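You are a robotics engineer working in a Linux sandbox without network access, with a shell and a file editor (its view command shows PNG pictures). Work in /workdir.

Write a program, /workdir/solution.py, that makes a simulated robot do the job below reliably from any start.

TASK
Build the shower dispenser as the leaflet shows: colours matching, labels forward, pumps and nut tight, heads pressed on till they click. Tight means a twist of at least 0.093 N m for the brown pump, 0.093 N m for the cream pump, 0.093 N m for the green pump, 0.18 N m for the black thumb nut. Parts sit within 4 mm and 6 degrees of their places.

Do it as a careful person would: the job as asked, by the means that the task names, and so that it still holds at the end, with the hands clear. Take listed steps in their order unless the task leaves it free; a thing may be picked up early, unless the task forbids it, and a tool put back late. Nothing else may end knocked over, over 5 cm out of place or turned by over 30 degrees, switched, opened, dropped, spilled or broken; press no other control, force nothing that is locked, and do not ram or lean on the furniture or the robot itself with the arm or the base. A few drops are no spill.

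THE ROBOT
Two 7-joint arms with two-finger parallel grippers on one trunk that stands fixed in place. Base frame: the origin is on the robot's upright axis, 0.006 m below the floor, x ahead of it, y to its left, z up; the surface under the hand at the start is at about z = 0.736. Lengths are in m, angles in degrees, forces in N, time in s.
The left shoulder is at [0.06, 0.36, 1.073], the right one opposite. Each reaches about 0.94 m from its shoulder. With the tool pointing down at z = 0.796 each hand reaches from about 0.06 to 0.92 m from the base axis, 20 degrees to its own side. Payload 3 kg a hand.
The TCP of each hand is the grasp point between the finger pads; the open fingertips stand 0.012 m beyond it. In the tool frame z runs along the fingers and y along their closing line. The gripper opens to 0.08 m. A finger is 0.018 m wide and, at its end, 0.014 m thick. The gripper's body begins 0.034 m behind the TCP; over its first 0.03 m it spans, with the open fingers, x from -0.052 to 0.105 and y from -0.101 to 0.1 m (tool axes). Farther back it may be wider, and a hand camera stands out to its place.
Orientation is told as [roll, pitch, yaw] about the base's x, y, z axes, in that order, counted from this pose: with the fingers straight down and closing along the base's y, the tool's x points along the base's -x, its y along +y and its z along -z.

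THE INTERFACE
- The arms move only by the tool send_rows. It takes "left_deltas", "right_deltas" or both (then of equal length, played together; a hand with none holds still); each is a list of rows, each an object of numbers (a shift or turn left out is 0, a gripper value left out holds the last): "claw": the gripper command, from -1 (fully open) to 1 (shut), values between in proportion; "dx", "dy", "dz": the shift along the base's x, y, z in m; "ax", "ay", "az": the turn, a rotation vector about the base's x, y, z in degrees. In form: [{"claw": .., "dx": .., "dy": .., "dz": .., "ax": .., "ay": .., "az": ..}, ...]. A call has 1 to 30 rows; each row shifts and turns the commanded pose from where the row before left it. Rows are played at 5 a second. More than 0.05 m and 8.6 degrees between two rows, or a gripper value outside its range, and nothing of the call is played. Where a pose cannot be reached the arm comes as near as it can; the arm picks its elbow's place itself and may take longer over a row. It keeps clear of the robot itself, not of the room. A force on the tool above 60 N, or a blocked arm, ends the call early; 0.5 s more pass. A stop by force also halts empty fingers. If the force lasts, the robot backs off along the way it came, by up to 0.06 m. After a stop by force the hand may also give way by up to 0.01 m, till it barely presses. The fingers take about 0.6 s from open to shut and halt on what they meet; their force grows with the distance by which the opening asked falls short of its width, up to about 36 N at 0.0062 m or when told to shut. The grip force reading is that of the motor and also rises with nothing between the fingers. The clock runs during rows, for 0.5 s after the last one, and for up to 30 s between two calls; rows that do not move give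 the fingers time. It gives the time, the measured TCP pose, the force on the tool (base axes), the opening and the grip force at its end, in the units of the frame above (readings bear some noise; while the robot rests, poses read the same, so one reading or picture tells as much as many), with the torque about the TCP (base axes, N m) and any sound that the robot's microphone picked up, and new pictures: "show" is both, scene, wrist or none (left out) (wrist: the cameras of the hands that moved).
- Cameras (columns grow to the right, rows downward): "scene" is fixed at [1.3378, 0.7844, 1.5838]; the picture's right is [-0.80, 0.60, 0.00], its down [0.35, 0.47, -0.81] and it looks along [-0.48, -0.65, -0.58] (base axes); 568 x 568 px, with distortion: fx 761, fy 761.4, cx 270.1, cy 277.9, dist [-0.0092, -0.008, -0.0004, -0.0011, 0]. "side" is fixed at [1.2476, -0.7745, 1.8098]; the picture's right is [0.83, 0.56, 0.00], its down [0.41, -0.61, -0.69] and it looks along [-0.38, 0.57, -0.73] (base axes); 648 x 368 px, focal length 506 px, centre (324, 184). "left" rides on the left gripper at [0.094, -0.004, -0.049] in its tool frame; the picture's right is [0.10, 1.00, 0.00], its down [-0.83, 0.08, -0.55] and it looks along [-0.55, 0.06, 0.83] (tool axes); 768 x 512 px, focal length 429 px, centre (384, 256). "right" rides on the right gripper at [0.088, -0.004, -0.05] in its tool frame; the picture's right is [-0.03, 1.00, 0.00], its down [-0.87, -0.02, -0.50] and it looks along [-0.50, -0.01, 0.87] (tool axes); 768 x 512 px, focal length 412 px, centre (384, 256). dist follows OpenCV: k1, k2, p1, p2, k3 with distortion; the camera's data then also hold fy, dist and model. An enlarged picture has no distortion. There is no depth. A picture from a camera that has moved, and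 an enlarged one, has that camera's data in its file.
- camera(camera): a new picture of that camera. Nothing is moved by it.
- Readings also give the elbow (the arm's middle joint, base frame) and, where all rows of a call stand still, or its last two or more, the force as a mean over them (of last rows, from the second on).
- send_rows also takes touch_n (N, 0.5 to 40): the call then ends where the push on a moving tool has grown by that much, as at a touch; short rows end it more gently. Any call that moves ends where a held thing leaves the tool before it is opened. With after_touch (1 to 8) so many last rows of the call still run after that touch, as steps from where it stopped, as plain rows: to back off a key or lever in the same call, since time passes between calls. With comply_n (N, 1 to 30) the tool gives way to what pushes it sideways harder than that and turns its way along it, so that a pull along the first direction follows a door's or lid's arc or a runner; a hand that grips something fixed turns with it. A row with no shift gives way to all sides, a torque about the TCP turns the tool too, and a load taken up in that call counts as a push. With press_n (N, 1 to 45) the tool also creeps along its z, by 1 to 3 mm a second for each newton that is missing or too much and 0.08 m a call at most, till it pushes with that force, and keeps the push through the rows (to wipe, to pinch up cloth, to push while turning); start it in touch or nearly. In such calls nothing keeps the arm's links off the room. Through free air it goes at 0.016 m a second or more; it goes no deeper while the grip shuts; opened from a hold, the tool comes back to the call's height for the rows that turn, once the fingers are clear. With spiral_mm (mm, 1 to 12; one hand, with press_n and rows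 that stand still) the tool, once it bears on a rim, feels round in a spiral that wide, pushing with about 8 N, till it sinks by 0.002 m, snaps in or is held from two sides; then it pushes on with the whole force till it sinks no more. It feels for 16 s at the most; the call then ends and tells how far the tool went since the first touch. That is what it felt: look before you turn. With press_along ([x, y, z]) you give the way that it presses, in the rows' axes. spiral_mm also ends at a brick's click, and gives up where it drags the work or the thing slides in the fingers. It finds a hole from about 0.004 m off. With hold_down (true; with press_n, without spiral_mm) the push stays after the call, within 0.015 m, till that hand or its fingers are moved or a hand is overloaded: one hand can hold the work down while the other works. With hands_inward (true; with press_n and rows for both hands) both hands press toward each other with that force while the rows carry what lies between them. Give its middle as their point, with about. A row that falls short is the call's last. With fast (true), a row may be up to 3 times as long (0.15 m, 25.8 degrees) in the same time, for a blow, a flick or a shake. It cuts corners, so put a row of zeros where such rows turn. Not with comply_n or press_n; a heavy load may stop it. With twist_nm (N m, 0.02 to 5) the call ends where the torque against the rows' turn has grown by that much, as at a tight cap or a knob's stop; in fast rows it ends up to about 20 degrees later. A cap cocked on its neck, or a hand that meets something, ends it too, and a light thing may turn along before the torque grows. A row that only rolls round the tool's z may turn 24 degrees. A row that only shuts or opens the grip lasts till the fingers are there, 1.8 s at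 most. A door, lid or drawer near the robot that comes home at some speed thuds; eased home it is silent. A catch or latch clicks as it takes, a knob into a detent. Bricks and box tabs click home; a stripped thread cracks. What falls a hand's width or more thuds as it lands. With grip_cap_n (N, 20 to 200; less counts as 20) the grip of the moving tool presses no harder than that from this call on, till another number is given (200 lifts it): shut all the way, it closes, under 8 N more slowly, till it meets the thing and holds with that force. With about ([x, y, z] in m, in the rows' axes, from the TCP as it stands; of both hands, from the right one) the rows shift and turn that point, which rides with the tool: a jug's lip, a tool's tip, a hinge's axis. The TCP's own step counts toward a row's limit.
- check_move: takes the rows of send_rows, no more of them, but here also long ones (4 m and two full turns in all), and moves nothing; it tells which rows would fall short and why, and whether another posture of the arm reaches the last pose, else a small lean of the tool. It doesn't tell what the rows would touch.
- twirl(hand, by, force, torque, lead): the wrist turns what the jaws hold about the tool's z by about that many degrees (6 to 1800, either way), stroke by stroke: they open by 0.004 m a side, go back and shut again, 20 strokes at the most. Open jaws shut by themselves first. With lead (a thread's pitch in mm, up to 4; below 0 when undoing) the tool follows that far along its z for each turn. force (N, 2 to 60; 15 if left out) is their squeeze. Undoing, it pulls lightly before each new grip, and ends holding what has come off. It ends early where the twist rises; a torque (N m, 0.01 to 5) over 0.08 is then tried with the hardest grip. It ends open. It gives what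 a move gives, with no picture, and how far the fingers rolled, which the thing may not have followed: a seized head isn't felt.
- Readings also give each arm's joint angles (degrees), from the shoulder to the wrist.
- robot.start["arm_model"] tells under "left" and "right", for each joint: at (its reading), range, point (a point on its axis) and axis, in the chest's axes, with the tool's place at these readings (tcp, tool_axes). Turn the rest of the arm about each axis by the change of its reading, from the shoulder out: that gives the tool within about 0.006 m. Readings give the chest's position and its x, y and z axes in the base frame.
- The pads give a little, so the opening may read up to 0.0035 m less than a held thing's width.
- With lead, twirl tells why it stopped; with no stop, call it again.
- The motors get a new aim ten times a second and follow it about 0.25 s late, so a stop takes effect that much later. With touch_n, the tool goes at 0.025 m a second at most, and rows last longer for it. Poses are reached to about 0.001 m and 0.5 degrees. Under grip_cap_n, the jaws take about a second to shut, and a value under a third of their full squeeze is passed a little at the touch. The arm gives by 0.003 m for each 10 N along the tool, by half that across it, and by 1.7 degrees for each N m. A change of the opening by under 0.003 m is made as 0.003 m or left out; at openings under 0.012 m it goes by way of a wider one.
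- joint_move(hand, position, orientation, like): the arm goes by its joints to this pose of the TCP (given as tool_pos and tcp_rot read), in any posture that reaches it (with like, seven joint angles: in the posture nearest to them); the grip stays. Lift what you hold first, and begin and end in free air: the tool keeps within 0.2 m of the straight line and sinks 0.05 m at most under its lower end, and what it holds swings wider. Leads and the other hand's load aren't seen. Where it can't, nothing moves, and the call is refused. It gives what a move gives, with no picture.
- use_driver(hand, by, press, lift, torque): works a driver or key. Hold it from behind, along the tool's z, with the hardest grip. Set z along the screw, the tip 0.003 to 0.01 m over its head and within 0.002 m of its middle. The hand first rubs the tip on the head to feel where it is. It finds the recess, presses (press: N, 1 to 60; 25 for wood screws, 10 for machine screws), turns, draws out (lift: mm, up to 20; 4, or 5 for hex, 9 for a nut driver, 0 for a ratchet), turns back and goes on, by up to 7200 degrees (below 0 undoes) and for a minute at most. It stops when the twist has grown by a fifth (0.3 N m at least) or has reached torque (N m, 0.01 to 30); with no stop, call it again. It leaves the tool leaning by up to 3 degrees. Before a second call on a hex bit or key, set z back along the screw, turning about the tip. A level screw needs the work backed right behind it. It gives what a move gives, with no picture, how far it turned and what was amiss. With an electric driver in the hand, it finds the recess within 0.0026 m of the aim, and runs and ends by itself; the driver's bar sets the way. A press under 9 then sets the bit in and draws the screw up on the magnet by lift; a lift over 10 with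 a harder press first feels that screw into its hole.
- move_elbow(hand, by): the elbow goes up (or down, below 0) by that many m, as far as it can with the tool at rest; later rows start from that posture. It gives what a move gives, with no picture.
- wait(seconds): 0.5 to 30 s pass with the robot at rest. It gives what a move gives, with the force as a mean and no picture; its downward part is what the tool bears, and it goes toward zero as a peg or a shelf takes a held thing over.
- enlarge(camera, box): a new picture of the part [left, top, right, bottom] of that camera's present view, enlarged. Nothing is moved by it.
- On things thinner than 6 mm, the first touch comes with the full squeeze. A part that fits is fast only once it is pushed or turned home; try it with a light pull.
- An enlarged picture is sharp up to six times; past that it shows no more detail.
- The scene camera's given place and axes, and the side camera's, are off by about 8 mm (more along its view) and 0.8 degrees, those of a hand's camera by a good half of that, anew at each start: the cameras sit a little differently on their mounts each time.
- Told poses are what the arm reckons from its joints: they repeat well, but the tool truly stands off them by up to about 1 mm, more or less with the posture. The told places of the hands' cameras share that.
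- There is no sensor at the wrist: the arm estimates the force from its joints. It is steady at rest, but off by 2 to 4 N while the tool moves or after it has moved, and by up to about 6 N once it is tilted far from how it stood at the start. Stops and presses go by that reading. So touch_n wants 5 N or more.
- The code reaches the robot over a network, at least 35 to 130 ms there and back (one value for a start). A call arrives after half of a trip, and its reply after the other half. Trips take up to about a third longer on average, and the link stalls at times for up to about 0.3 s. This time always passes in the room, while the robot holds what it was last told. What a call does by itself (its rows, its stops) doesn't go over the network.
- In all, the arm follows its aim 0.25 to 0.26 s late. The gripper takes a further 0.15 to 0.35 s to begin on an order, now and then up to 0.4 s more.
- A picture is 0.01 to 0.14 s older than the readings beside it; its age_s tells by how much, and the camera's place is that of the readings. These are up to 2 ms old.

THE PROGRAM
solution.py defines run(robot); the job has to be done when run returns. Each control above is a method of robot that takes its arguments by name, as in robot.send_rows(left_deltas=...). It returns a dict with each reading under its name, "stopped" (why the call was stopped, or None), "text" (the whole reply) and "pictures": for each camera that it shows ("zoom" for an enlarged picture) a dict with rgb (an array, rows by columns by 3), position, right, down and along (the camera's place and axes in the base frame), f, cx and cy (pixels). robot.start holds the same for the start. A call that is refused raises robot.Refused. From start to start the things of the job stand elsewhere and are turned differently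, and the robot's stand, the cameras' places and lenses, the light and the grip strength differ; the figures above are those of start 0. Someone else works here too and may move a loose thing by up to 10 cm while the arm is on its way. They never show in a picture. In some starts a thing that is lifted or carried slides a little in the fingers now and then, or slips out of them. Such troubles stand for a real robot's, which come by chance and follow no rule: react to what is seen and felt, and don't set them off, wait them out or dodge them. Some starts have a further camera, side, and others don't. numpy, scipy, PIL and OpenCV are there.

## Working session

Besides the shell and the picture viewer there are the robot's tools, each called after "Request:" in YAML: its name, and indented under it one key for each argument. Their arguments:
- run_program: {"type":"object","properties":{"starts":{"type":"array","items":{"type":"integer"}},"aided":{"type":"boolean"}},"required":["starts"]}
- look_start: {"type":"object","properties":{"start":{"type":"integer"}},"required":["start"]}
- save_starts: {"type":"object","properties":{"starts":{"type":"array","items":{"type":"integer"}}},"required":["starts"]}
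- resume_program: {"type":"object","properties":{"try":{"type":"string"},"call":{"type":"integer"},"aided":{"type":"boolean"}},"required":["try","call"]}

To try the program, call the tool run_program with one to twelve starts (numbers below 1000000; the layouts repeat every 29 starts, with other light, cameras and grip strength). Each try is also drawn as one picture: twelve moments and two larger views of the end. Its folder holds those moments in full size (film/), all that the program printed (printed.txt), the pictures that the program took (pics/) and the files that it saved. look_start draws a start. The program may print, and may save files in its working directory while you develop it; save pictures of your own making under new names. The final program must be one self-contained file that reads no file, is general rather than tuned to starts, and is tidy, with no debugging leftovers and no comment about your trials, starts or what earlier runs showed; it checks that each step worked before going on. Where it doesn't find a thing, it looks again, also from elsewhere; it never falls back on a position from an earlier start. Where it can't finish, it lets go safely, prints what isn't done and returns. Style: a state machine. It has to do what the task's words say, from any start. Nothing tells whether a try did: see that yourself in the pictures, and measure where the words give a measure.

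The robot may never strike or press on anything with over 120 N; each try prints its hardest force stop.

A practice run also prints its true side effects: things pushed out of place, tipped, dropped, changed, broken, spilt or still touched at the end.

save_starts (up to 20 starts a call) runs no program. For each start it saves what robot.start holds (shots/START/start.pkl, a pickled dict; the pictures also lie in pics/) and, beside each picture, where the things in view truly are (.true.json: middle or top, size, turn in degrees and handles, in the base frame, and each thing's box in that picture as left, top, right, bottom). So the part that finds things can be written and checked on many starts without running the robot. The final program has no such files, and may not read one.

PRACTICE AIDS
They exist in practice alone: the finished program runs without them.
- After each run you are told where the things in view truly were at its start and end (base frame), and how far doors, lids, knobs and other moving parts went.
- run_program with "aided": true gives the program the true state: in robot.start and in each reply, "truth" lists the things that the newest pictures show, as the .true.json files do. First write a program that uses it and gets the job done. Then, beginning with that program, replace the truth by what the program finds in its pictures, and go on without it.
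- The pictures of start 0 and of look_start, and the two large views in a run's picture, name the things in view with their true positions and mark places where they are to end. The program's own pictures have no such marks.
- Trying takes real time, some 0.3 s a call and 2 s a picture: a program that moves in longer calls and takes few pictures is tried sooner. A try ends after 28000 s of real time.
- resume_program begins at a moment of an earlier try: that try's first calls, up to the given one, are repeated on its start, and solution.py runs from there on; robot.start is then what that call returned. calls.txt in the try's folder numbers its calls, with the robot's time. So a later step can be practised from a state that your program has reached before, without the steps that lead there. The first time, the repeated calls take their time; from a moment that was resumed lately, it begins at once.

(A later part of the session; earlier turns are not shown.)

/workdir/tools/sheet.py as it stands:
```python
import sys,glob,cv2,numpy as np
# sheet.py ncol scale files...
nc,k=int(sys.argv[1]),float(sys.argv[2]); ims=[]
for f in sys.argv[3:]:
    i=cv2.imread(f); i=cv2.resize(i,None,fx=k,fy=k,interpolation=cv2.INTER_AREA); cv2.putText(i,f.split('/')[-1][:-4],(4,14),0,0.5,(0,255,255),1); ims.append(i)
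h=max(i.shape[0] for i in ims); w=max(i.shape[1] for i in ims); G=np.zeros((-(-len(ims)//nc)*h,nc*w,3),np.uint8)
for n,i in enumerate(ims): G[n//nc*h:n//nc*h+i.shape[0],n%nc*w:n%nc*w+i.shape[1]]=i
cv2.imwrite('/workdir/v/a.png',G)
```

Request:
resume_program:
  try: "011_start28"
  call: 89
  aided: true

```text
start 28: the program ran to its end; ended at 300 s after 68 calls; force stops 0; side effects: the hand isn't clear of shower set bottle0; picture: runs/012_start28/film.png
truly, at the start (base frame, m): brown dispenser bottle middle [0.641, -0.174, 0.786], turned -52.0 degrees; cream dispenser bottle middle [0.523, -0.285, 0.777], turned 54.0 degrees; green dispenser bottle middle [0.638, -0.255, 0.786], turned -67.0 degrees; lock plate middle [0.845, -0.228, 0.748], turned 122.0 degrees; brown pump middle [0.769, 0.056, 0.755], turned 144.0 degrees; cream pump middle [0.646, 0.111, 0.755], turned 50.0 degrees; green pump middle [0.665, 0.196, 0.755], turned -104.0 degrees; black thumb nut middle [0.758, 0.179, 0.748], turned 142.0 degrees; brown pump head middle [0.56, 0.117, 0.75], turned -11.0 degrees; cream pump head middle [0.709, 0.29, 0.75], turned -162.0 degrees; green pump head middle [0.555, 0.237, 0.75], turned -126.0 degrees; dispenser holder middle [0.667, -0.027, 0.8], turned 92.0 degrees; shower dispenser leaflet middle [0.419, -0.026, 0.862], turned 87.0 degrees; dispenser work board middle [0.696, -0.026, 0.77], turned 92.0 degrees; blue pyjama top middle [0.642, -0.586, 0.768], its own corners (two of the hem, then the upper outer ends) [[0.635, -0.507, 0.738], [0.645, -0.579, 0.737], [0.545, -0.638, 0.737], [0.717, -0.529, 0.737]], the middle of its top edge [0.621, -0.671, 0.741], 21% lying open
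truly, at the end (base frame, m): brown dispenser bottle middle [0.684, -0.078, 0.793], turned 87.0 degrees; cream dispenser bottle middle [0.687, -0.017, 0.793], turned 87.0 degrees; green dispenser bottle middle [0.691, 0.043, 0.793], turned 87.0 degrees; lock plate middle [0.845, -0.227, 0.748], turned 122.0 degrees; brown pump middle [0.616, -0.168, 0.754], turned 142.0 degrees; cream pump middle [0.648, 0.117, 0.754], turned -11.0 degrees; green pump middle [0.669, 0.195, 0.754], turned -26.0 degrees; black thumb nut middle [0.758, 0.181, 0.748], turned 142.0 degrees; brown pump head middle [0.561, 0.118, 0.75], turned -11.0 degrees; cream pump head middle [0.71, 0.292, 0.75], turned -162.0 degrees; green pump head middle [0.556, 0.238, 0.75], turned -126.0 degrees; dispenser holder middle [0.677, -0.017, 0.8], turned 87.0 degrees; dispenser work board middle [0.697, -0.025, 0.77], turned 92.0 degrees; shower dispenser leaflet middle [0.419, -0.026, 0.862], turned 87.0 degrees
/workdir/dev/exp.py:33: UserWarning: Gimbal lock detected. Setting third angle to zero since it is not possible to uniquely determine all angles.
  h=m.hand; h.travel(m.place_posture,shift(m.way_down[-1])@m.goal@inverse(h.hold))
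```

```bash
cd /workdir && sed -n '/PLAN brown pump/,$p' runs/012_start28/log.txt | cut -c1-260; python tools/sheet.py 4 0.5 $(ls runs/012_start28/ov/*.jpg | tail -n +5 | head -12)
```

```text
PLAN brown pump rack ('left', 90.0, 0.02922337234073711, 2.4)
   #115 l send_  {w: 41.2} z 0.8100 F [0.9, 0.8, 0.6] Tz -0.05 w 41.5 g 0.1  | 
before brown pump err [-0.3  0.4 -0.3] yaw -11.6 tilt 86.6 86 true origin [  85.7 -108.1   24.7]
hover 0.88 brown pump err [ 0.   0.2 -0.2] yaw -11.6 tilt 86.6 86 true origin [  85.7 -108.1   24.7]
   #117 l send_ [3.0, -1.8, -50.1] {touch_n: 10} z 0.7603 F [0.4, 1.8, 0.7] Tz 0.01 w 41.5 g 0.0  | 
   #118 l send_  {w: 0.0} z 0.7604 F [0.3, 1.7, 0.6] Tz 0.01 w 28.6 g 33.7  | 
   #119 l send_ [0.0, 0.0, 10.0]  z 0.7701 F [1.1, 0.9, -0.8] Tz -0.04 w 28.6 g 34.0  | 
   #120 l send_ [-0.2, -0.2, 50.3]  z 0.8200 F [0.2, 0.4, -0.3] Tz -0.2 w 28.6 g 33.7  | 
inhand 0.80 [ 2.  -0.2 -1.9 -0.1  0.6 -0.3] brown pump err [ 1.6 -1.1  1.3] yaw -9.3 tilt 86.1 87 true origin [  85.7 -108.1   85.6]
inhand 0.82 [-0.1 -0.2 -1.1 -0.1  0.5 -0. ] brown pump err [0.  0.7 1.8] yaw -79.2 tilt 0.6 0 true origin [298.6  49.6 151.7]
   #129 l send_ [-0.1, -0.8, -5.0]  z 0.8931 F [5.3, -2.4, 0.8] Tz -0.6 w 28.5 g 33.3  | 
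   #130 l send_ [-0.5, -0.1, -69.9] {touch_n: 6} z 0.8228 F [3.6, -1.8, 2.0] Tz -0.49 w 28.5 g 33.5  | 
   #131 l send_  {w: 37.2} z 0.8229 F [3.6, -1.8, 2.1] Tz -0.5 w 37.5 g 0.1  | 
   #132 l send_ [0.0, 50.0, 0.0]  z 0.8235 F [4.1, -2.3, 1.2] Tz -0.56 w 37.5 g 0.0  | 
after 0.39 brown pump err [1.3 7.8 5.3] yaw -82.7 tilt 31.3 0 true origin [297.6  50.6  69.4]
PLAN brown pump seat ('right', 10.0, 0.02922337234073711, 1.6)
   #138 r send_  {w: 41.2} z 0.8713 F [0.5, 1.9, 0.0] Tz 0.1 w 41.3 g 0.1  | 
before brown pump err [1.3 7.8 5.3] yaw -82.9 tilt 31.3 0 true origin [297.6  50.6  69.4]
hover 0.48 brown pump err [0.7 8.4 5.2] yaw -82.4 tilt 31.3 0 true origin [297.6  50.6  69.4]
   #140 r send_ [0.8, 18.2, -46.6] {touch_n: 10} z 0.8237 F [0.7, 1.6, 0.5] Tz 0.05 w 41.3 g 0.0  | 
   #141 r send_  {w: 0.0} z 0.8244 F [-0.2, 2.4, 1.1] Tz 0.0 w 28.4 g 34.0  | 
   #142 r send_ [0.0, 6.0, 10.0]  z 0.8326 F [0.4, -3.5, -3.2] Tz -0.01 w 28.4 g 33.9  | 
   #143 r send_ [-0.1, 26.1, 41.8]  z 0.8763 F [-0.3, -0.4, -0.6] Tz 0.02 w 28.4 g 34.5  | 
inhand 0.39 [ 0.6  0.4 -1.4  0.2  8.2 -0.2] brown pump err [ 0.1 13.7  4.5] yaw -83.4 tilt 23.3 21 true origin [322.   49.9 123.2]
inhand 0.52 [ 6.2 -0.7  0.2  0.  19.1 -0.1] brown pump err [ 1.6  5.3 -0.3] yaw -82.3 tilt 19.3 44 true origin [-77.2  -7.9 183.2]
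 brown bottle err [-0.5 -1.3  0.9] yaw -0.5 tilt 0.0 0 true origin [-61.  -10.4   7. ]
   #149 r send_ [-1.8, 1.7, -8.9]  z 0.9237 F [0.8, 1.7, -0.3] Tz 0.09 w 28.3 g 33.9  | 
   #150 r send_ [0.2, 0.2, -50.5]  z 0.8743 F [0.1, -1.9, 4.2] Tz 0.09 w 28.4 g 34.1  | 
inhand 0.58 [ 3.  -0.  -1.6  0.4  0.6 -0.6] brown pump err [0.1 3.  0.9] yaw -82.9 tilt 1.2 29 true origin [-71.1  -9.1 122.2]
 brown bottle err [-0.4  1.  -0.1] yaw 3.5 tilt 0.0 3 true origin [-59.  -10.4   8. ]
   #152 r send_ [0.6, 9.5, -14.7]  z 0.8641 F [2.2, -3.8, 10.2] Tz 0.21 w 28.3 g 34.1  | 
CHECKPOINT 152 pump above
   #153 r send_ [-2.1, -0.4, -28.5] {touch_n: 6} z 0.8603 F [1.1, 1.0, 0.8] Tz 0.13 w 28.2 g 34.3 STOP row 5: touch | 
touch brown pump err [ 3.3 11.5 -9.2] yaw -87.6 tilt 0.2 60 true origin [-68.   -7.1 118.2]
height 100.95202702924576
   #154 r twirl  {by: 900, force: 20, torque: 0.13, lead: 3} z 0.8596 F [0.1, 1.3, -0.3] Tz 0.18 w 0.0 g 0.0 STOP the grip shut on nothing | fingers rolled: 115.0 strokes: 2
ght_tool_pos: [0.679, -0.076, 0.8596]
right_tcp_rot: [-15.3, -8.9, 138.9]
right_ft_force: [0.1, 1.3, -0.3]
right_mean force: [0.07, 1.38, -0.29]
right_ft_torque: [-0.12, 0.1, 0.18]
right_gripper_width: 0.0
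right_grip_force: 0.0
right_joint angles: [-3.2, 38.7, 28.0, 105.0, -3.4, 30.8, -117.0]
right_elbow: [0.3159, -0.336, 1.274]
chest position: [-0.0, -0.0002, 1.073]
chest axes: [[1.0, 0.0, 0.0], [0.0, 1.0, 0.0], [0.0, 0.0, 1.0]]
fingers rolled: 115.0
strokes: 2
stopped: the grip shut on nothing
twirl brown pump err [73.1 91.3 84. ] yaw -94.6 tilt 18.0 86 true origin [-141.5   56.    24.7]
   #156 r twirl  {by: 900, force: 20, torque: 0.13, lead: 3} z 0.8596 F [0.1, 1.5, -0.3] Tz 0.19 w 0.0 g 0.0 STOP the jaws are shut, and hold nothing | fingers rolled: 0.0 strokes: 0
l_pos: [0.679, -0.076, 0.8596]
right_tcp_rot: [-15.3, -8.9, 138.9]
right_ft_force: [0.1, 1.5, -0.3]
right_mean force: [0.06, 1.4, -0.3]
right_ft_torque: [-0.13, 0.1, 0.19]
right_gripper_width: 0.0
right_grip_force: 0.0
right_joint angles: [-3.2, 38.7, 28.0, 105.0, -3.4, 30.8, -117.0]
right_elbow: [0.3159, -0.336, 1.274]
chest position: [-0.0, -0.0002, 1.073]
chest axes: [[1.0, 0.0, 0.0], [0.0, 1.0, 0.0], [0.0, 0.0, 1.0]]
fingers rolled: 0.0
strokes: 0
stopped: the jaws are shut, and hold nothing
twirl brown pump err [73.1 91.3 84. ] yaw -94.6 tilt 18.0 86 true origin [-141.5   56.    24.7]
```

View /workdir/v/a.png

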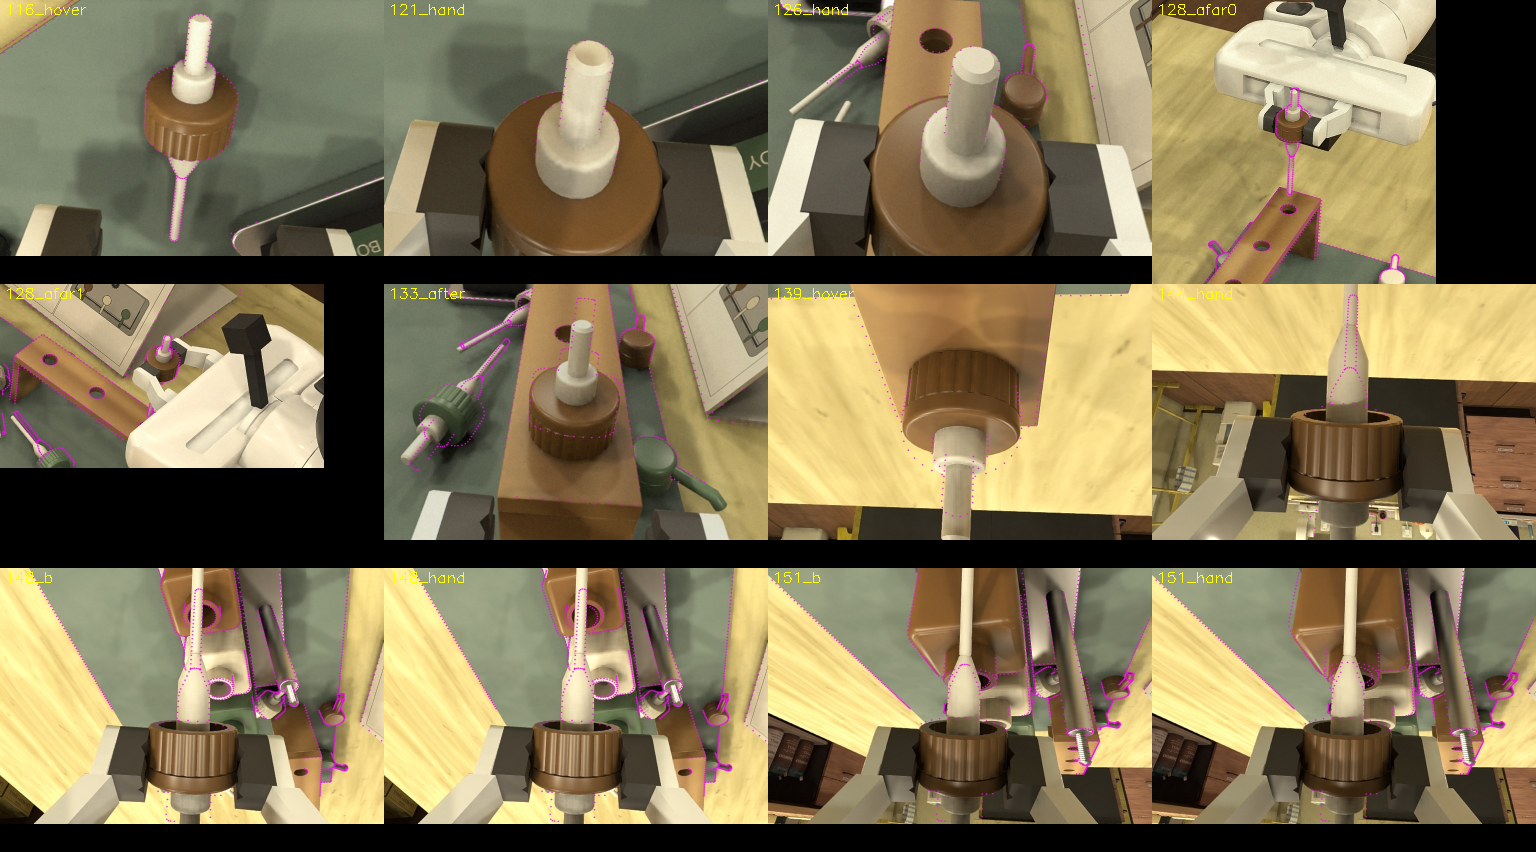

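```bash
cd /workdir && ls -la . src dev tools runs | head -120 && wc -l src/*.py dev/*.py
```

```text
.:
total 52
drwxr-xr-x 11 agent agent 4096 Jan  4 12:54 .
drwxr-xr-x 22 root  root  4096 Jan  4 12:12 ..
drwxr-xr-x  2 agent agent 4096 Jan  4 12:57 cache
drwxr-xr-x  3 agent agent 4096 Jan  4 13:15 dev
drwxr-xr-x  2 agent agent 4096 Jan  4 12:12 pics
drwxr-xr-x 38 agent agent 4096 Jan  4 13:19 runs
drwxr-xr-x 42 agent agent 4096 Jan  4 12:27 shots
-rw-r--r--  1 agent agent 2084 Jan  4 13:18 solution.py
drwxr-xr-x  3 agent agent 4096 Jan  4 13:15 src
drwxr-xr-x  3 agent agent 4096 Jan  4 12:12 start0
drwxr-xr-x  2 agent agent 4096 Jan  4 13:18 tools
drwxr-xr-x  2 agent agent 4096 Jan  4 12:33 v

dev:
total 88
drwxr-xr-x  3 agent agent  4096 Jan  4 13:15 .
drwxr-xr-x 11 agent agent  4096 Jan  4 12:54 ..
drwxr-xr-x  2 agent agent  4096 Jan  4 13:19 __pycache__
-rw-r--r--  1 agent agent 10768 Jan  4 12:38 dims.py
-rw-r--r--  1 agent agent  2402 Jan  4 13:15 exp.py
-rw-r--r--  1 agent agent  2772 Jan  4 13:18 harness.py
-rw-r--r--  1 agent agent  2388 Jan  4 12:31 kin0.py
-rw-r--r--  1 agent agent  1271 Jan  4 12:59 sv.py
-rw-r--r--  1 agent agent   999 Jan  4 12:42 t1.py
-rw-r--r--  1 agent agent   955 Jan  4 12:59 t10.py
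-rw-r--r--  1 agent agent   956 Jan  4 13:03 t11.py
-rw-r--r--  1 agent agent  1492 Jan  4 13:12 t12.py
-rw-r--r--  1 agent agent   294 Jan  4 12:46 t2.py
-rw-r--r--  1 agent agent   698 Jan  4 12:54 t3.py
-rw-r--r--  1 agent agent   388 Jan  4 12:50 t4.py
-rw-r--r--  1 agent agent  1950 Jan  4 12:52 t5.py
-rw-r--r--  1 agent agent   672 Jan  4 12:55 t6.py
-rw-r--r--  1 agent agent   802 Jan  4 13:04 t7.py
-rw-r--r--  1 agent agent  1464 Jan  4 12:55 t8.py
-rw-r--r--  1 agent agent  1468 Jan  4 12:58 t9.py

runs:
total 152
drwxr-xr-x 38 agent agent 4096 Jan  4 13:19 .
drwxr-xr-x 11 agent agent 4096 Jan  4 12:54 ..
drwxr-xr-x  4 agent agent 4096 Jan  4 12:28 003_start20
drwxr-xr-x  4 agent agent 4096 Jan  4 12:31 004_start0
drwxr-xr-x  4 agent agent 4096 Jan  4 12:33 005_start0
drwxr-xr-x  4 agent agent 4096 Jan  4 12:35 006_start0
drwxr-xr-x  4 agent agent 4096 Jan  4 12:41 007_start0
drwxr-xr-x  4 agent agent 4096 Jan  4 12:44 008_start0
drwxr-xr-x  4 agent agent 4096 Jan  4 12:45 008_start1
drwxr-xr-x  4 agent agent 4096 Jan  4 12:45 008_start10
drwxr-xr-x  4 agent agent 4096 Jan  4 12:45 008_start11
drwxr-xr-x  4 agent agent 4096 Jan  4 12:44 008_start2
drwxr-xr-x  4 agent agent 4096 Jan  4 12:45 008_start3
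drwxr-xr-x  4 agent agent 4096 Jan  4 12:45 008_start4
drwxr-xr-x  4 agent agent 4096 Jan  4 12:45 008_start5
drwxr-xr-x  4 agent agent 4096 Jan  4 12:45 008_start6
drwxr-xr-x  4 agent agent 4096 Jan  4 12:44 008_start7
drwxr-xr-x  4 agent agent 4096 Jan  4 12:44 008_start8
drwxr-xr-x  4 agent agent 4096 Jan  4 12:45 008_start9
drwxr-xr-x  4 agent agent 4096 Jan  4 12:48 009_start12
drwxr-xr-x  4 agent agent 4096 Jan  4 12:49 009_start13
drwxr-xr-x  4 agent agent 4096 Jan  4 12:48 009_start14
drwxr-xr-x  4 agent agent 4096 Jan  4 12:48 009_start15
drwxr-xr-x  4 agent agent 4096 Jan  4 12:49 009_start16
drwxr-xr-x  4 agent agent 4096 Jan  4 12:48 009_start17
drwxr-xr-x  4 agent agent 4096 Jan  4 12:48 009_start18
drwxr-xr-x  4 agent agent 4096 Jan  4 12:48 009_start19
drwxr-xr-x  4 agent agent 4096 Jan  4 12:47 009_start20
drwxr-xr-x  4 agent agent 4096 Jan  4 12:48 009_start21
drwxr-xr-x  4 agent agent 4096 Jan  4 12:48 009_start22
drwxr-xr-x  4 agent agent 4096 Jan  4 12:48 009_start23
drwxr-xr-x  4 agent agent 4096 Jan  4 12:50 010_start24
drwxr-xr-x  4 agent agent 4096 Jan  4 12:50 010_start25
drwxr-xr-x  4 agent agent 4096 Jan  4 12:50 010_start26
drwxr-xr-x  4 agent agent 4096 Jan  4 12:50 010_start27
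drwxr-xr-x  4 agent agent 4096 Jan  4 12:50 010_start28
drwxr-xr-x  5 agent agent 4096 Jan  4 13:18 011_start28
drwxr-xr-x  5 agent agent 4096 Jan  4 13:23 012_start28

src:
total 112
drwxr-xr-x  3 agent agent  4096 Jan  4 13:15 .
drwxr-xr-x 11 agent agent  4096 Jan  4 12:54 ..
drwxr-xr-x  2 agent agent  4096 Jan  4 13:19 __pycache__
-rw-r--r--  1 agent agent  9820 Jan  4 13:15 a_geometry.py
-rw-r--r--  1 agent agent  5417 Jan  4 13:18 b_models.py
-rw-r--r--  1 agent agent 21724 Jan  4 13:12 c_vision.py
-rw-r--r--  1 agent agent  9997 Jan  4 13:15 d_scene.py
-rw-r--r--  1 agent agent 18138 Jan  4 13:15 e_arm.py
-rw-r--r--  1 agent agent 14571 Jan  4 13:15 f_plan.py
-rw-r--r--  1 agent agent  5064 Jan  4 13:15 g_job.py

tools:
total 24
drwxr-xr-x  2 agent agent 4096 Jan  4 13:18 .
drwxr-xr-x 11 agent agent 4096 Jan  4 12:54 ..
-rw-r--r--  1 agent agent  708 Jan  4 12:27 common.py
-rwxr-xr-x  1 agent agent  252 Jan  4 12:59 par.sh
-rw-r--r--  1 agent agent  527 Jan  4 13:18 sheet.py
-rw-r--r--  1 agent agent 1191 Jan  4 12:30 tab.py
   250 src/a_geometry.py
   111 src/b_models.py
   399 src/c_vision.py
   187 src/d_scene.py
   343 src/e_arm.py
   266 src/f_plan.py
   101 src/g_job.py
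   153 dev/dims.py
    37 dev/exp.py
    40 dev/harness.py
    43 dev/kin0.py
    28 dev/sv.py
    19 dev/t1.py
    17 dev/t10.py
    20 dev/t11.py
    25 dev/t12.py
     5 dev/t2.py
     6 dev/t3.py
    11 dev/t4.py
    36 dev/t5.py
    13 dev/t6.py
    11 dev/t7.py
    22 dev/t8.py
    27 dev/t9.py
  2170 total
```

```bash
cd /workdir && cat src/a_geometry.py src/b_models.py
```

```text
import copy
import itertools
from dataclasses import dataclass, replace
from functools import cached_property

import cv2
import numpy as np
from scipy import ndimage, special
from scipy.spatial import ConvexHull, cKDTree
from scipy.spatial.transform import Rotation

MM = 0.001
X, Y, Z = np.eye(3)
HANDS = ("left", "right")
COLOURS = ("brown", "cream", "green")


# ---------------------------------------------------------------- poses

def unit(v):
    v = np.asarray(v, float)
    return v / np.maximum(np.linalg.norm(v, axis=-1, keepdims=True), 1e-12)


def norm(v):
    return np.linalg.norm(v, axis=-1)


def angle(a, b):
    """The angle between directions, in degrees."""
    return np.degrees(np.arccos(np.clip((unit(a) * unit(b)).sum(-1), -1, 1)))


def pose(rotation=np.eye(3), position=(0, 0, 0)):
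    rotation, position = np.asarray(rotation), np.asarray(position)
    out = np.zeros(np.broadcast_shapes(rotation.shape[:-2], position.shape[:-1]) + (4, 4))
    out[..., :3, :3], out[..., :3, 3], out[..., 3, 3] = rotation, position, 1
    return out


def shift(vector):
    return pose(position=vector)


def turn(axis, degrees):
    vector = np.radians(np.asarray(degrees, float))[..., None] * unit(axis)
    return pose(Rotation.from_rotvec(vector).as_matrix())


def about(point, motion):
    """The same motion, taken about this point instead of the origin."""
    return shift(point) @ motion @ shift(-np.asarray(point))


def swing(a, b):
    """The shortest turn that takes direction a to direction b."""
    axis = np.cross(a, b)
    return turn(axis if norm(axis) > 1e-9 else np.cross(a, [0.3, 0.5, 0.7]), angle(a, b))


def frame(z, y, position=(0, 0, 0)):
    """A pose with this z axis and its y axis as near to y as can be."""
    z, x = np.broadcast_arrays(unit(z), unit(np.cross(y, z)))
    return pose(np.stack([x, np.cross(z, x), z], -1), position)


def inverse(T):
    back = np.swapaxes(T[..., :3, :3], -1, -2)
    return pose(back, -(back @ T[..., :3, 3:])[..., 0])


def apply(T, points):
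    points = np.asarray(points, float)
    if points.ndim == 1:
        return T[..., :3, :3] @ points + T[..., :3, 3]
    return points @ np.swapaxes(T[..., :3, :3], -1, -2) + T[..., None, :3, 3]


def nudged(T, step):
    """T shifted by step[:3] and turned about its own origin by the rotation vector step[3:]."""
    step = np.asarray(step)
    return pose(Rotation.from_rotvec(step[..., 3:6]).as_matrix() @ T[..., :3, :3], T[..., :3, 3] + step[..., :3])


def difference(A, B):
    """The step with which nudged() takes A to B."""
    spin = Rotation.from_matrix(B[..., :3, :3] @ np.swapaxes(A[..., :3, :3], -1, -2)).as_rotvec()
    return np.concatenate([B[..., :3, 3] - A[..., :3, 3], spin], -1)


def line(A, B, metres, degrees):
    """Poses on the straight way from A (left out) to B, at most so far apart."""
    step = difference(A, B)
    count = int(max(norm(step[:3]) / metres, np.degrees(norm(step[3:])) / degrees)) + 1
    return nudged(A, np.linspace(0, 1, count + 1)[1:, None] * step)


def tilt(T):
    return angle(T[..., :3, 2], Z)


def heading(direction):
    return np.degrees(np.arctan2(direction[..., 1], direction[..., 0]))


def compass(degrees):
    a = np.radians(degrees)
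    return np.stack([np.cos(a), np.sin(a), np.zeros_like(a)], -1)


def wrap(degrees, period=360):
    return (degrees + period / 2) % period - period / 2


# ---------------------------------------------------------------- shapes

def box(xs, ys, zs):
    return np.array(list(itertools.product(xs, ys, zs)), float)


def ring(radius, z, x=0.0, y=0.0, sides=32):
    return radius * compass(np.arange(sides) * 360 / sides) + [x, y, z]


def lathe(profile, x=0.0, y=0.0, sides=32):
    return np.vstack([ring(radius, z, x, y, sides) for radius, z in profile])


def oblong(half_x, half_y, z, radius=0.0, x=0.0, y=0.0):
    """The outline of a level rectangle with rounded corners."""
    arcs = []
    for k, (sx, sy) in enumerate([(1, 1), (-1, 1), (-1, -1), (1, -1)]):
        arc = radius * compass(90 * k + np.linspace(0, 90, 5 if radius else 1))
        arcs.append(arc + [x + sx * (half_x - radius), y + sy * (half_y - radius), z])
    return np.vstack(arcs)


def thinned(points, grain):
    return points[np.unique(np.round(points / grain), axis=0, return_index=True)[1]]


class Shape:
    """Convex solids, given by their corners, and outlines drawn on their faces (holes, print).

    Sizes come in millimetres and are multiplied by scale. The shape keeps samples of its edges,
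    to be compared with pictures, and of its skin, to keep the robot clear of it.
    """

    def __init__(self, solids, marks=(), scale=1.0, spacing=2.0, grain=2.5):
        self.solids, self.planes, self.grain = [], [], grain * MM
        self._triangles = []
        edges = []
        for corners in solids:
            edges += self._add_solid(np.asarray(corners) * MM * scale)
        for outline, normal in marks:
            outline = np.asarray(outline) * MM * scale
            edges += [(a, b, normal, normal, True) for a, b in zip(outline, np.roll(outline, 1, 0))]
        self._sample_edges(edges, spacing * MM * scale)
        self.corners = np.vstack(self.solids or self.points)
        self.middle = (self.corners.min(0) + self.corners.max(0)) / 2
        self.radius = norm(self.corners - self.middle).max()

    def _add_solid(self, corners):
        hull = ConvexHull(corners)
        self.solids.append(corners[hull.vertices])
        self.planes.append(np.unique(hull.equations.round(6), axis=0))
        self._triangles += list(corners[hull.simplices])
        normals, edges = hull.equations[:, :3], {}
        for face, (triangle, neighbours) in enumerate(zip(hull.simplices, hull.neighbors)):
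            for k, other in enumerate(neighbours):
                bend = normals[face] @ normals[other]
                if face < other and bend < 0.99999:
                    a, b = sorted((triangle[k - 1], triangle[k - 2]))
                    edges[a, b] = (corners[a], corners[b], normals[face], normals[other], bend < 0.5)
        return [edges[key] for key in sorted(edges)]

    def _sample_edges(self, edges, spacing):
        a, b, one, two, sharp = (np.array(column) for column in zip(*edges))
        counts = np.maximum(np.round(norm(b - a) / spacing), 1).astype(int)
        edge = np.repeat(np.arange(len(a)), counts)
        along = np.concatenate([(np.arange(n) + 0.5) / n for n in counts])
        points = a[edge] + along[:, None] * (b - a)[edge]
        bare = np.ones(len(points), bool)
        for out, back in ((one[edge], two[edge]), (two[edge], one[edge])):
            probe = points + 0.2 * MM * out - 0.05 * MM * back
            for planes in self.planes:
                bare &= (probe @ planes[:, :3].T + planes[:, 3]).max(1) > 0
        edge = edge[bare]
        self.points, self.tangents, self.sharp = points[bare], unit(b - a)[edge], sharp[edge]
        self.one, self.two = one[edge], two[edge]
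        self.lengths = (norm(b - a) / counts / spacing)[edge]

    @cached_property
    def skin(self):
        points = []
        for triangle in self._triangles:
            sides = norm(np.roll(triangle, 1, 0) - np.roll(triangle, 2, 0))
            tip, a, b = np.roll(triangle, -sides.argmin(), 0)
            base = np.linspace(a, b, int(1.5 * sides.min() / self.grain) + 2)
            points.append(np.linspace(base, tip, int(1.5 * sides.max() / self.grain) + 2).reshape(-1, 3))
        points = np.vstack([self.corners, self.points[self.sharp]] + points)
        return thinned(points, self.grain)

    def outline(self, eyes):
        """Which edge samples show from each eye, leaving aside what hides them."""
        one, two = (eyes @ normals.T > (normals * self.points).sum(1) for normals in (self.one, self.two))
        return (one != two) | (self.sharp & one)

    def hides(self, points, eye, swell=0.0):
        """Which points this shape, grown by swell, hides from eye."""
        sight = eye - points
        reach = norm(sight)
        sight = sight / reach[:, None]
        hidden = np.zeros(len(points), bool)
        for corners, planes in zip(self.solids, self.planes):
            middle = corners.mean(0)
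            near = ~hidden & (norm(np.cross(middle - points, sight)) < norm(corners - middle).max() + 2 * swell)
            if near.any():
                height = points[near] @ planes[:, :3].T + planes[:, 3] - swell + 0.05 * MM
                rate = sight[near] @ planes[:, :3].T + 1e-12
                crossing = -height / rate
                enter = np.where(rate < 0, crossing, 0).max(1).clip(0)
                leave = np.where(rate > 0, crossing, np.inf).min(1)
                hidden[near] = enter < np.minimum(leave, reach[near])
        return hidden


class Body:
    """A shape at a place."""

    def __init__(self, shape, place=None):
        self.shape, self.pose = shape, place

    @property
    def middle(self):
        return apply(self.pose, self.shape.middle)

    def hides(self, points, eye, swell=0.0):
        if norm(np.cross(self.middle - eye, unit(points - eye))).min(initial=9) > self.shape.radius + swell:
            return np.zeros(len(points), bool)
        back = inverse(self.pose)
        return self.shape.hides(apply(back, points), apply(back, eye), swell)

    def clearances(self, points, most):
        """How far each point is outside the body, counted up to most; below zero inside it."""
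        local, gaps = apply(inverse(self.pose), points), np.full(points.shape[:-1], most)
        for corners, planes in zip(self.shape.solids, self.shape.planes):
            near = ((local > corners.min(0) - most) & (local < corners.max(0) + most)).all(-1)
            gaps[near] = np.minimum(gaps[near], (local[near] @ planes[:, :3].T + planes[:, 3]).max(1))
        return gaps
from a_geometry import *
# ---------------------------------------------------------------- the kit

# Proportions of the kit in millimetres. Its true size, like every place, is measured anew at each start.
# The fixture (board, holder and rack) has its origin on the board under the holder's middle,
# x along the row of pockets towards the rack, and y to the back.
BOARD_X, BOARD_Y, BOARD_DEPTH = (-347.5, 347.5), (-170.8, 110.5), 8.8
POCKETS = np.array([(x, -11.4, 7.9) for x in (-62, 0, 62)])
POCKET_RIM = 41.8
POST = np.array([0, 35.6, 104.2])
STUD_TOP = 119.7
RACK_HOLES = np.array([(238.6 + x, 49.6, 69.1) for x in (-60, 0, 60)])
BOTTLE_HALF, SHOULDER, MOUTH = 22.5, 80.1, 91.7
COLLAR_RADIUS, COLLAR, BOSS_TOP, STEM_TOP, TUBE_END = 14.86, 16.9, 25.1, 42.9, -65.8
HEAD_RADIUS, HEAD = 12.05, 18.6
NUT_RADIUS, NUT = 11.8, 15.0
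PLATE_HALF, PLATE_BACK, PLATE, LIP_Y, LIP = 89.3, 60.0, 2.0, -22.2, 15.3
SEAT_HEIGHTS = {"bottle": 0.0, "pump": 81.0, "head": 112.0}
# How far above its seat a part rests before it is screwed or pressed home.
PERCH = {"bottle": 0.0, "pump": 7.0, "plate": 0.0, "nut": 9.0, "head": 6.0}


def rod(a, b, radius):
    a, b = np.array(a, float), np.array(b, float)
    return apply(frame(b - a, X, a), lathe([(radius, 0), (radius, norm(b - a))], sides=12))


def board_shape(scale):
    return Shape([box(BOARD_X, BOARD_Y, (-BOARD_DEPTH, 0))], scale=scale, spacing=8)


def fixture_shape(scale):
    row, (rack_x, rack_y, rack_z) = POCKETS[1, 1], RACK_HOLES[1]
    across = (rack_y - 21.5, rack_y + 21.5)
    solids = [box(BOARD_X, BOARD_Y, (-BOARD_DEPTH, 0)),
              np.vstack([oblong(103, 51.2, z, 10.6) for z in (0, 6)]),
              box((-91.9, 91.9), (row - 26.6, row + 26.6), (6, POCKET_RIM)),
              lathe([(6.45, 6), (6.45, POST[2])], *POST[:2], sides=24),
              lathe([(2.6, POST[2]), (2.6, STUD_TOP - 0.8), (1.8, STUD_TOP)], *POST[:2], sides=12),
              box((rack_x - 88, rack_x + 88), across, (rack_z - 7, rack_z)),
              box((rack_x - 88, rack_x - 81), across, (0, rack_z - 7)),
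              box((rack_x + 81, rack_x + 88), across, (0, rack_z - 7))]
    marks = [(oblong(23.45, 23.45, POCKET_RIM, 0, x, y), Z) for x, y, _ in POCKETS]
    marks += [(ring(7.55, z, x, y, 16), Z) for x, y, z in RACK_HOLES]
    return Shape(solids, marks, scale, spacing=4, grain=3)


def bottle_shape(scale):
    profile = [(2.3, 0), (0.7, 0.7), (0, 2.3), (0, SHOULDER - 3.6), (1.05, SHOULDER - 1.05), (3.6, SHOULDER)]
    body = np.vstack([oblong(BOTTLE_HALF - inset, BOTTLE_HALF - inset, z, 6.8 - inset) for inset, z in profile])
    return Shape([body, lathe([(10.8, SHOULDER), (10.8, MOUTH)])], [(ring(8.27, MOUTH), Z)], scale, grain=3)


def pump_shape(scale):
    return Shape([lathe([(COLLAR_RADIUS, 0), (COLLAR_RADIUS, COLLAR - 1.2), (COLLAR_RADIUS - 1.2, COLLAR)]),
                  lathe([(6.55, COLLAR), (6.55, BOSS_TOP - 0.6), (5.95, BOSS_TOP)], sides=20),
                  lathe([(3.15, BOSS_TOP), (3.15, STEM_TOP - 0.5), (2.65, STEM_TOP)], sides=12),
                  lathe([(5.65, 0), (5.65, -14.7), (2.2, -24.2)], sides=20),
                  lathe([(1.9, -24.2), (1.9, TUBE_END)], sides=12)], scale=scale)


def head_shape(scale):
    cap = lathe([(HEAD_RADIUS - inset, HEAD - drop) for inset, drop in
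                 [(0, HEAD), (0, 2.65), (0.35, 1.3), (1.3, 0.35), (2.65, 0)]])
    nozzle = [rod((0, -11, 14), (0, -33.1, 13.85), 3.15), rod((0, -32.3, 14.15), (0, -36.6, 10.2), 3.15)]
    return Shape([cap] + nozzle, [(ring(3.3, 0, sides=12), -Z)], scale)


def nut_shape(scale):
    bore = [(ring(2.8, NUT, sides=12), Z), (ring(2.8, 0, sides=12), -Z)]
    return Shape([lathe([(NUT_RADIUS, 0), (NUT_RADIUS, NUT)])], bore, scale)


def plate_shape(scale):
    length = (-PLATE_HALF, PLATE_HALF)
    marks = []
    for z, normal in ((PLATE, Z), (0, -Z)):
        marks += [(ring(8.55, z, x, sides=20), normal) for x in POCKETS[:, 0]]
        marks.append((ring(3.63, z, 0, POST[1] - POCKETS[1, 1], 12), normal))
    return Shape([box(length, (LIP_Y + 1, PLATE_BACK), (0, PLATE)), box(length, (LIP_Y - 1, LIP_Y + 1), (0, LIP))],
                 marks, scale, spacing=3, grain=3)


def leaflet_shape(scale):
    profile = ((-87, 2), (-84, 0), (47, 250), (50, 248.5), (92, 0))
    return Shape([[(x, y, z) for x in (-195.5, 195.5) for y, z in profile]], scale=scale, spacing=8, grain=5)


def basket_shape(half_x, half_y, height):
    return Shape([np.vstack([oblong(half_x, half_y, z, 15) for z in (0, height)])], spacing=8, grain=5)


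PART_SHAPES = {"plate": plate_shape, "bottle": bottle_shape, "pump": pump_shape, "nut": nut_shape,
               "head": head_shape}


def gripper_shape(width):
    """The fingers, for what they hide in their own camera's pictures."""
    solids = []
    for side in (-1, 1):
        pad = box((-9, 9), (0, 14.5), (-6, 12))
        link = np.vstack([box((-9, 9), (7, 14.5), [-6]), box((-10.5, 10.5), (10, 24.5), (-23, -34))])
        solids += [(corners + [0, width / MM / 2, 0]) * [1, side, 1] for corners in (pad, link)]
    return Shape(solids)


def fingertip_shape(width):
    """The lines on the fingertips by which a hand's camera is calibrated."""
    lines = [((9.65, -4), (9.65, 7)), ((14.6, -4), (14.6, 7)), ((3, 9.9), (13, 9.9))]
    return Shape([], [([(8.75, side * (width / MM / 2 + y), z) for y, z in ends], X)
                      for ends in lines for side in (-1, 1)], spacing=1)
```

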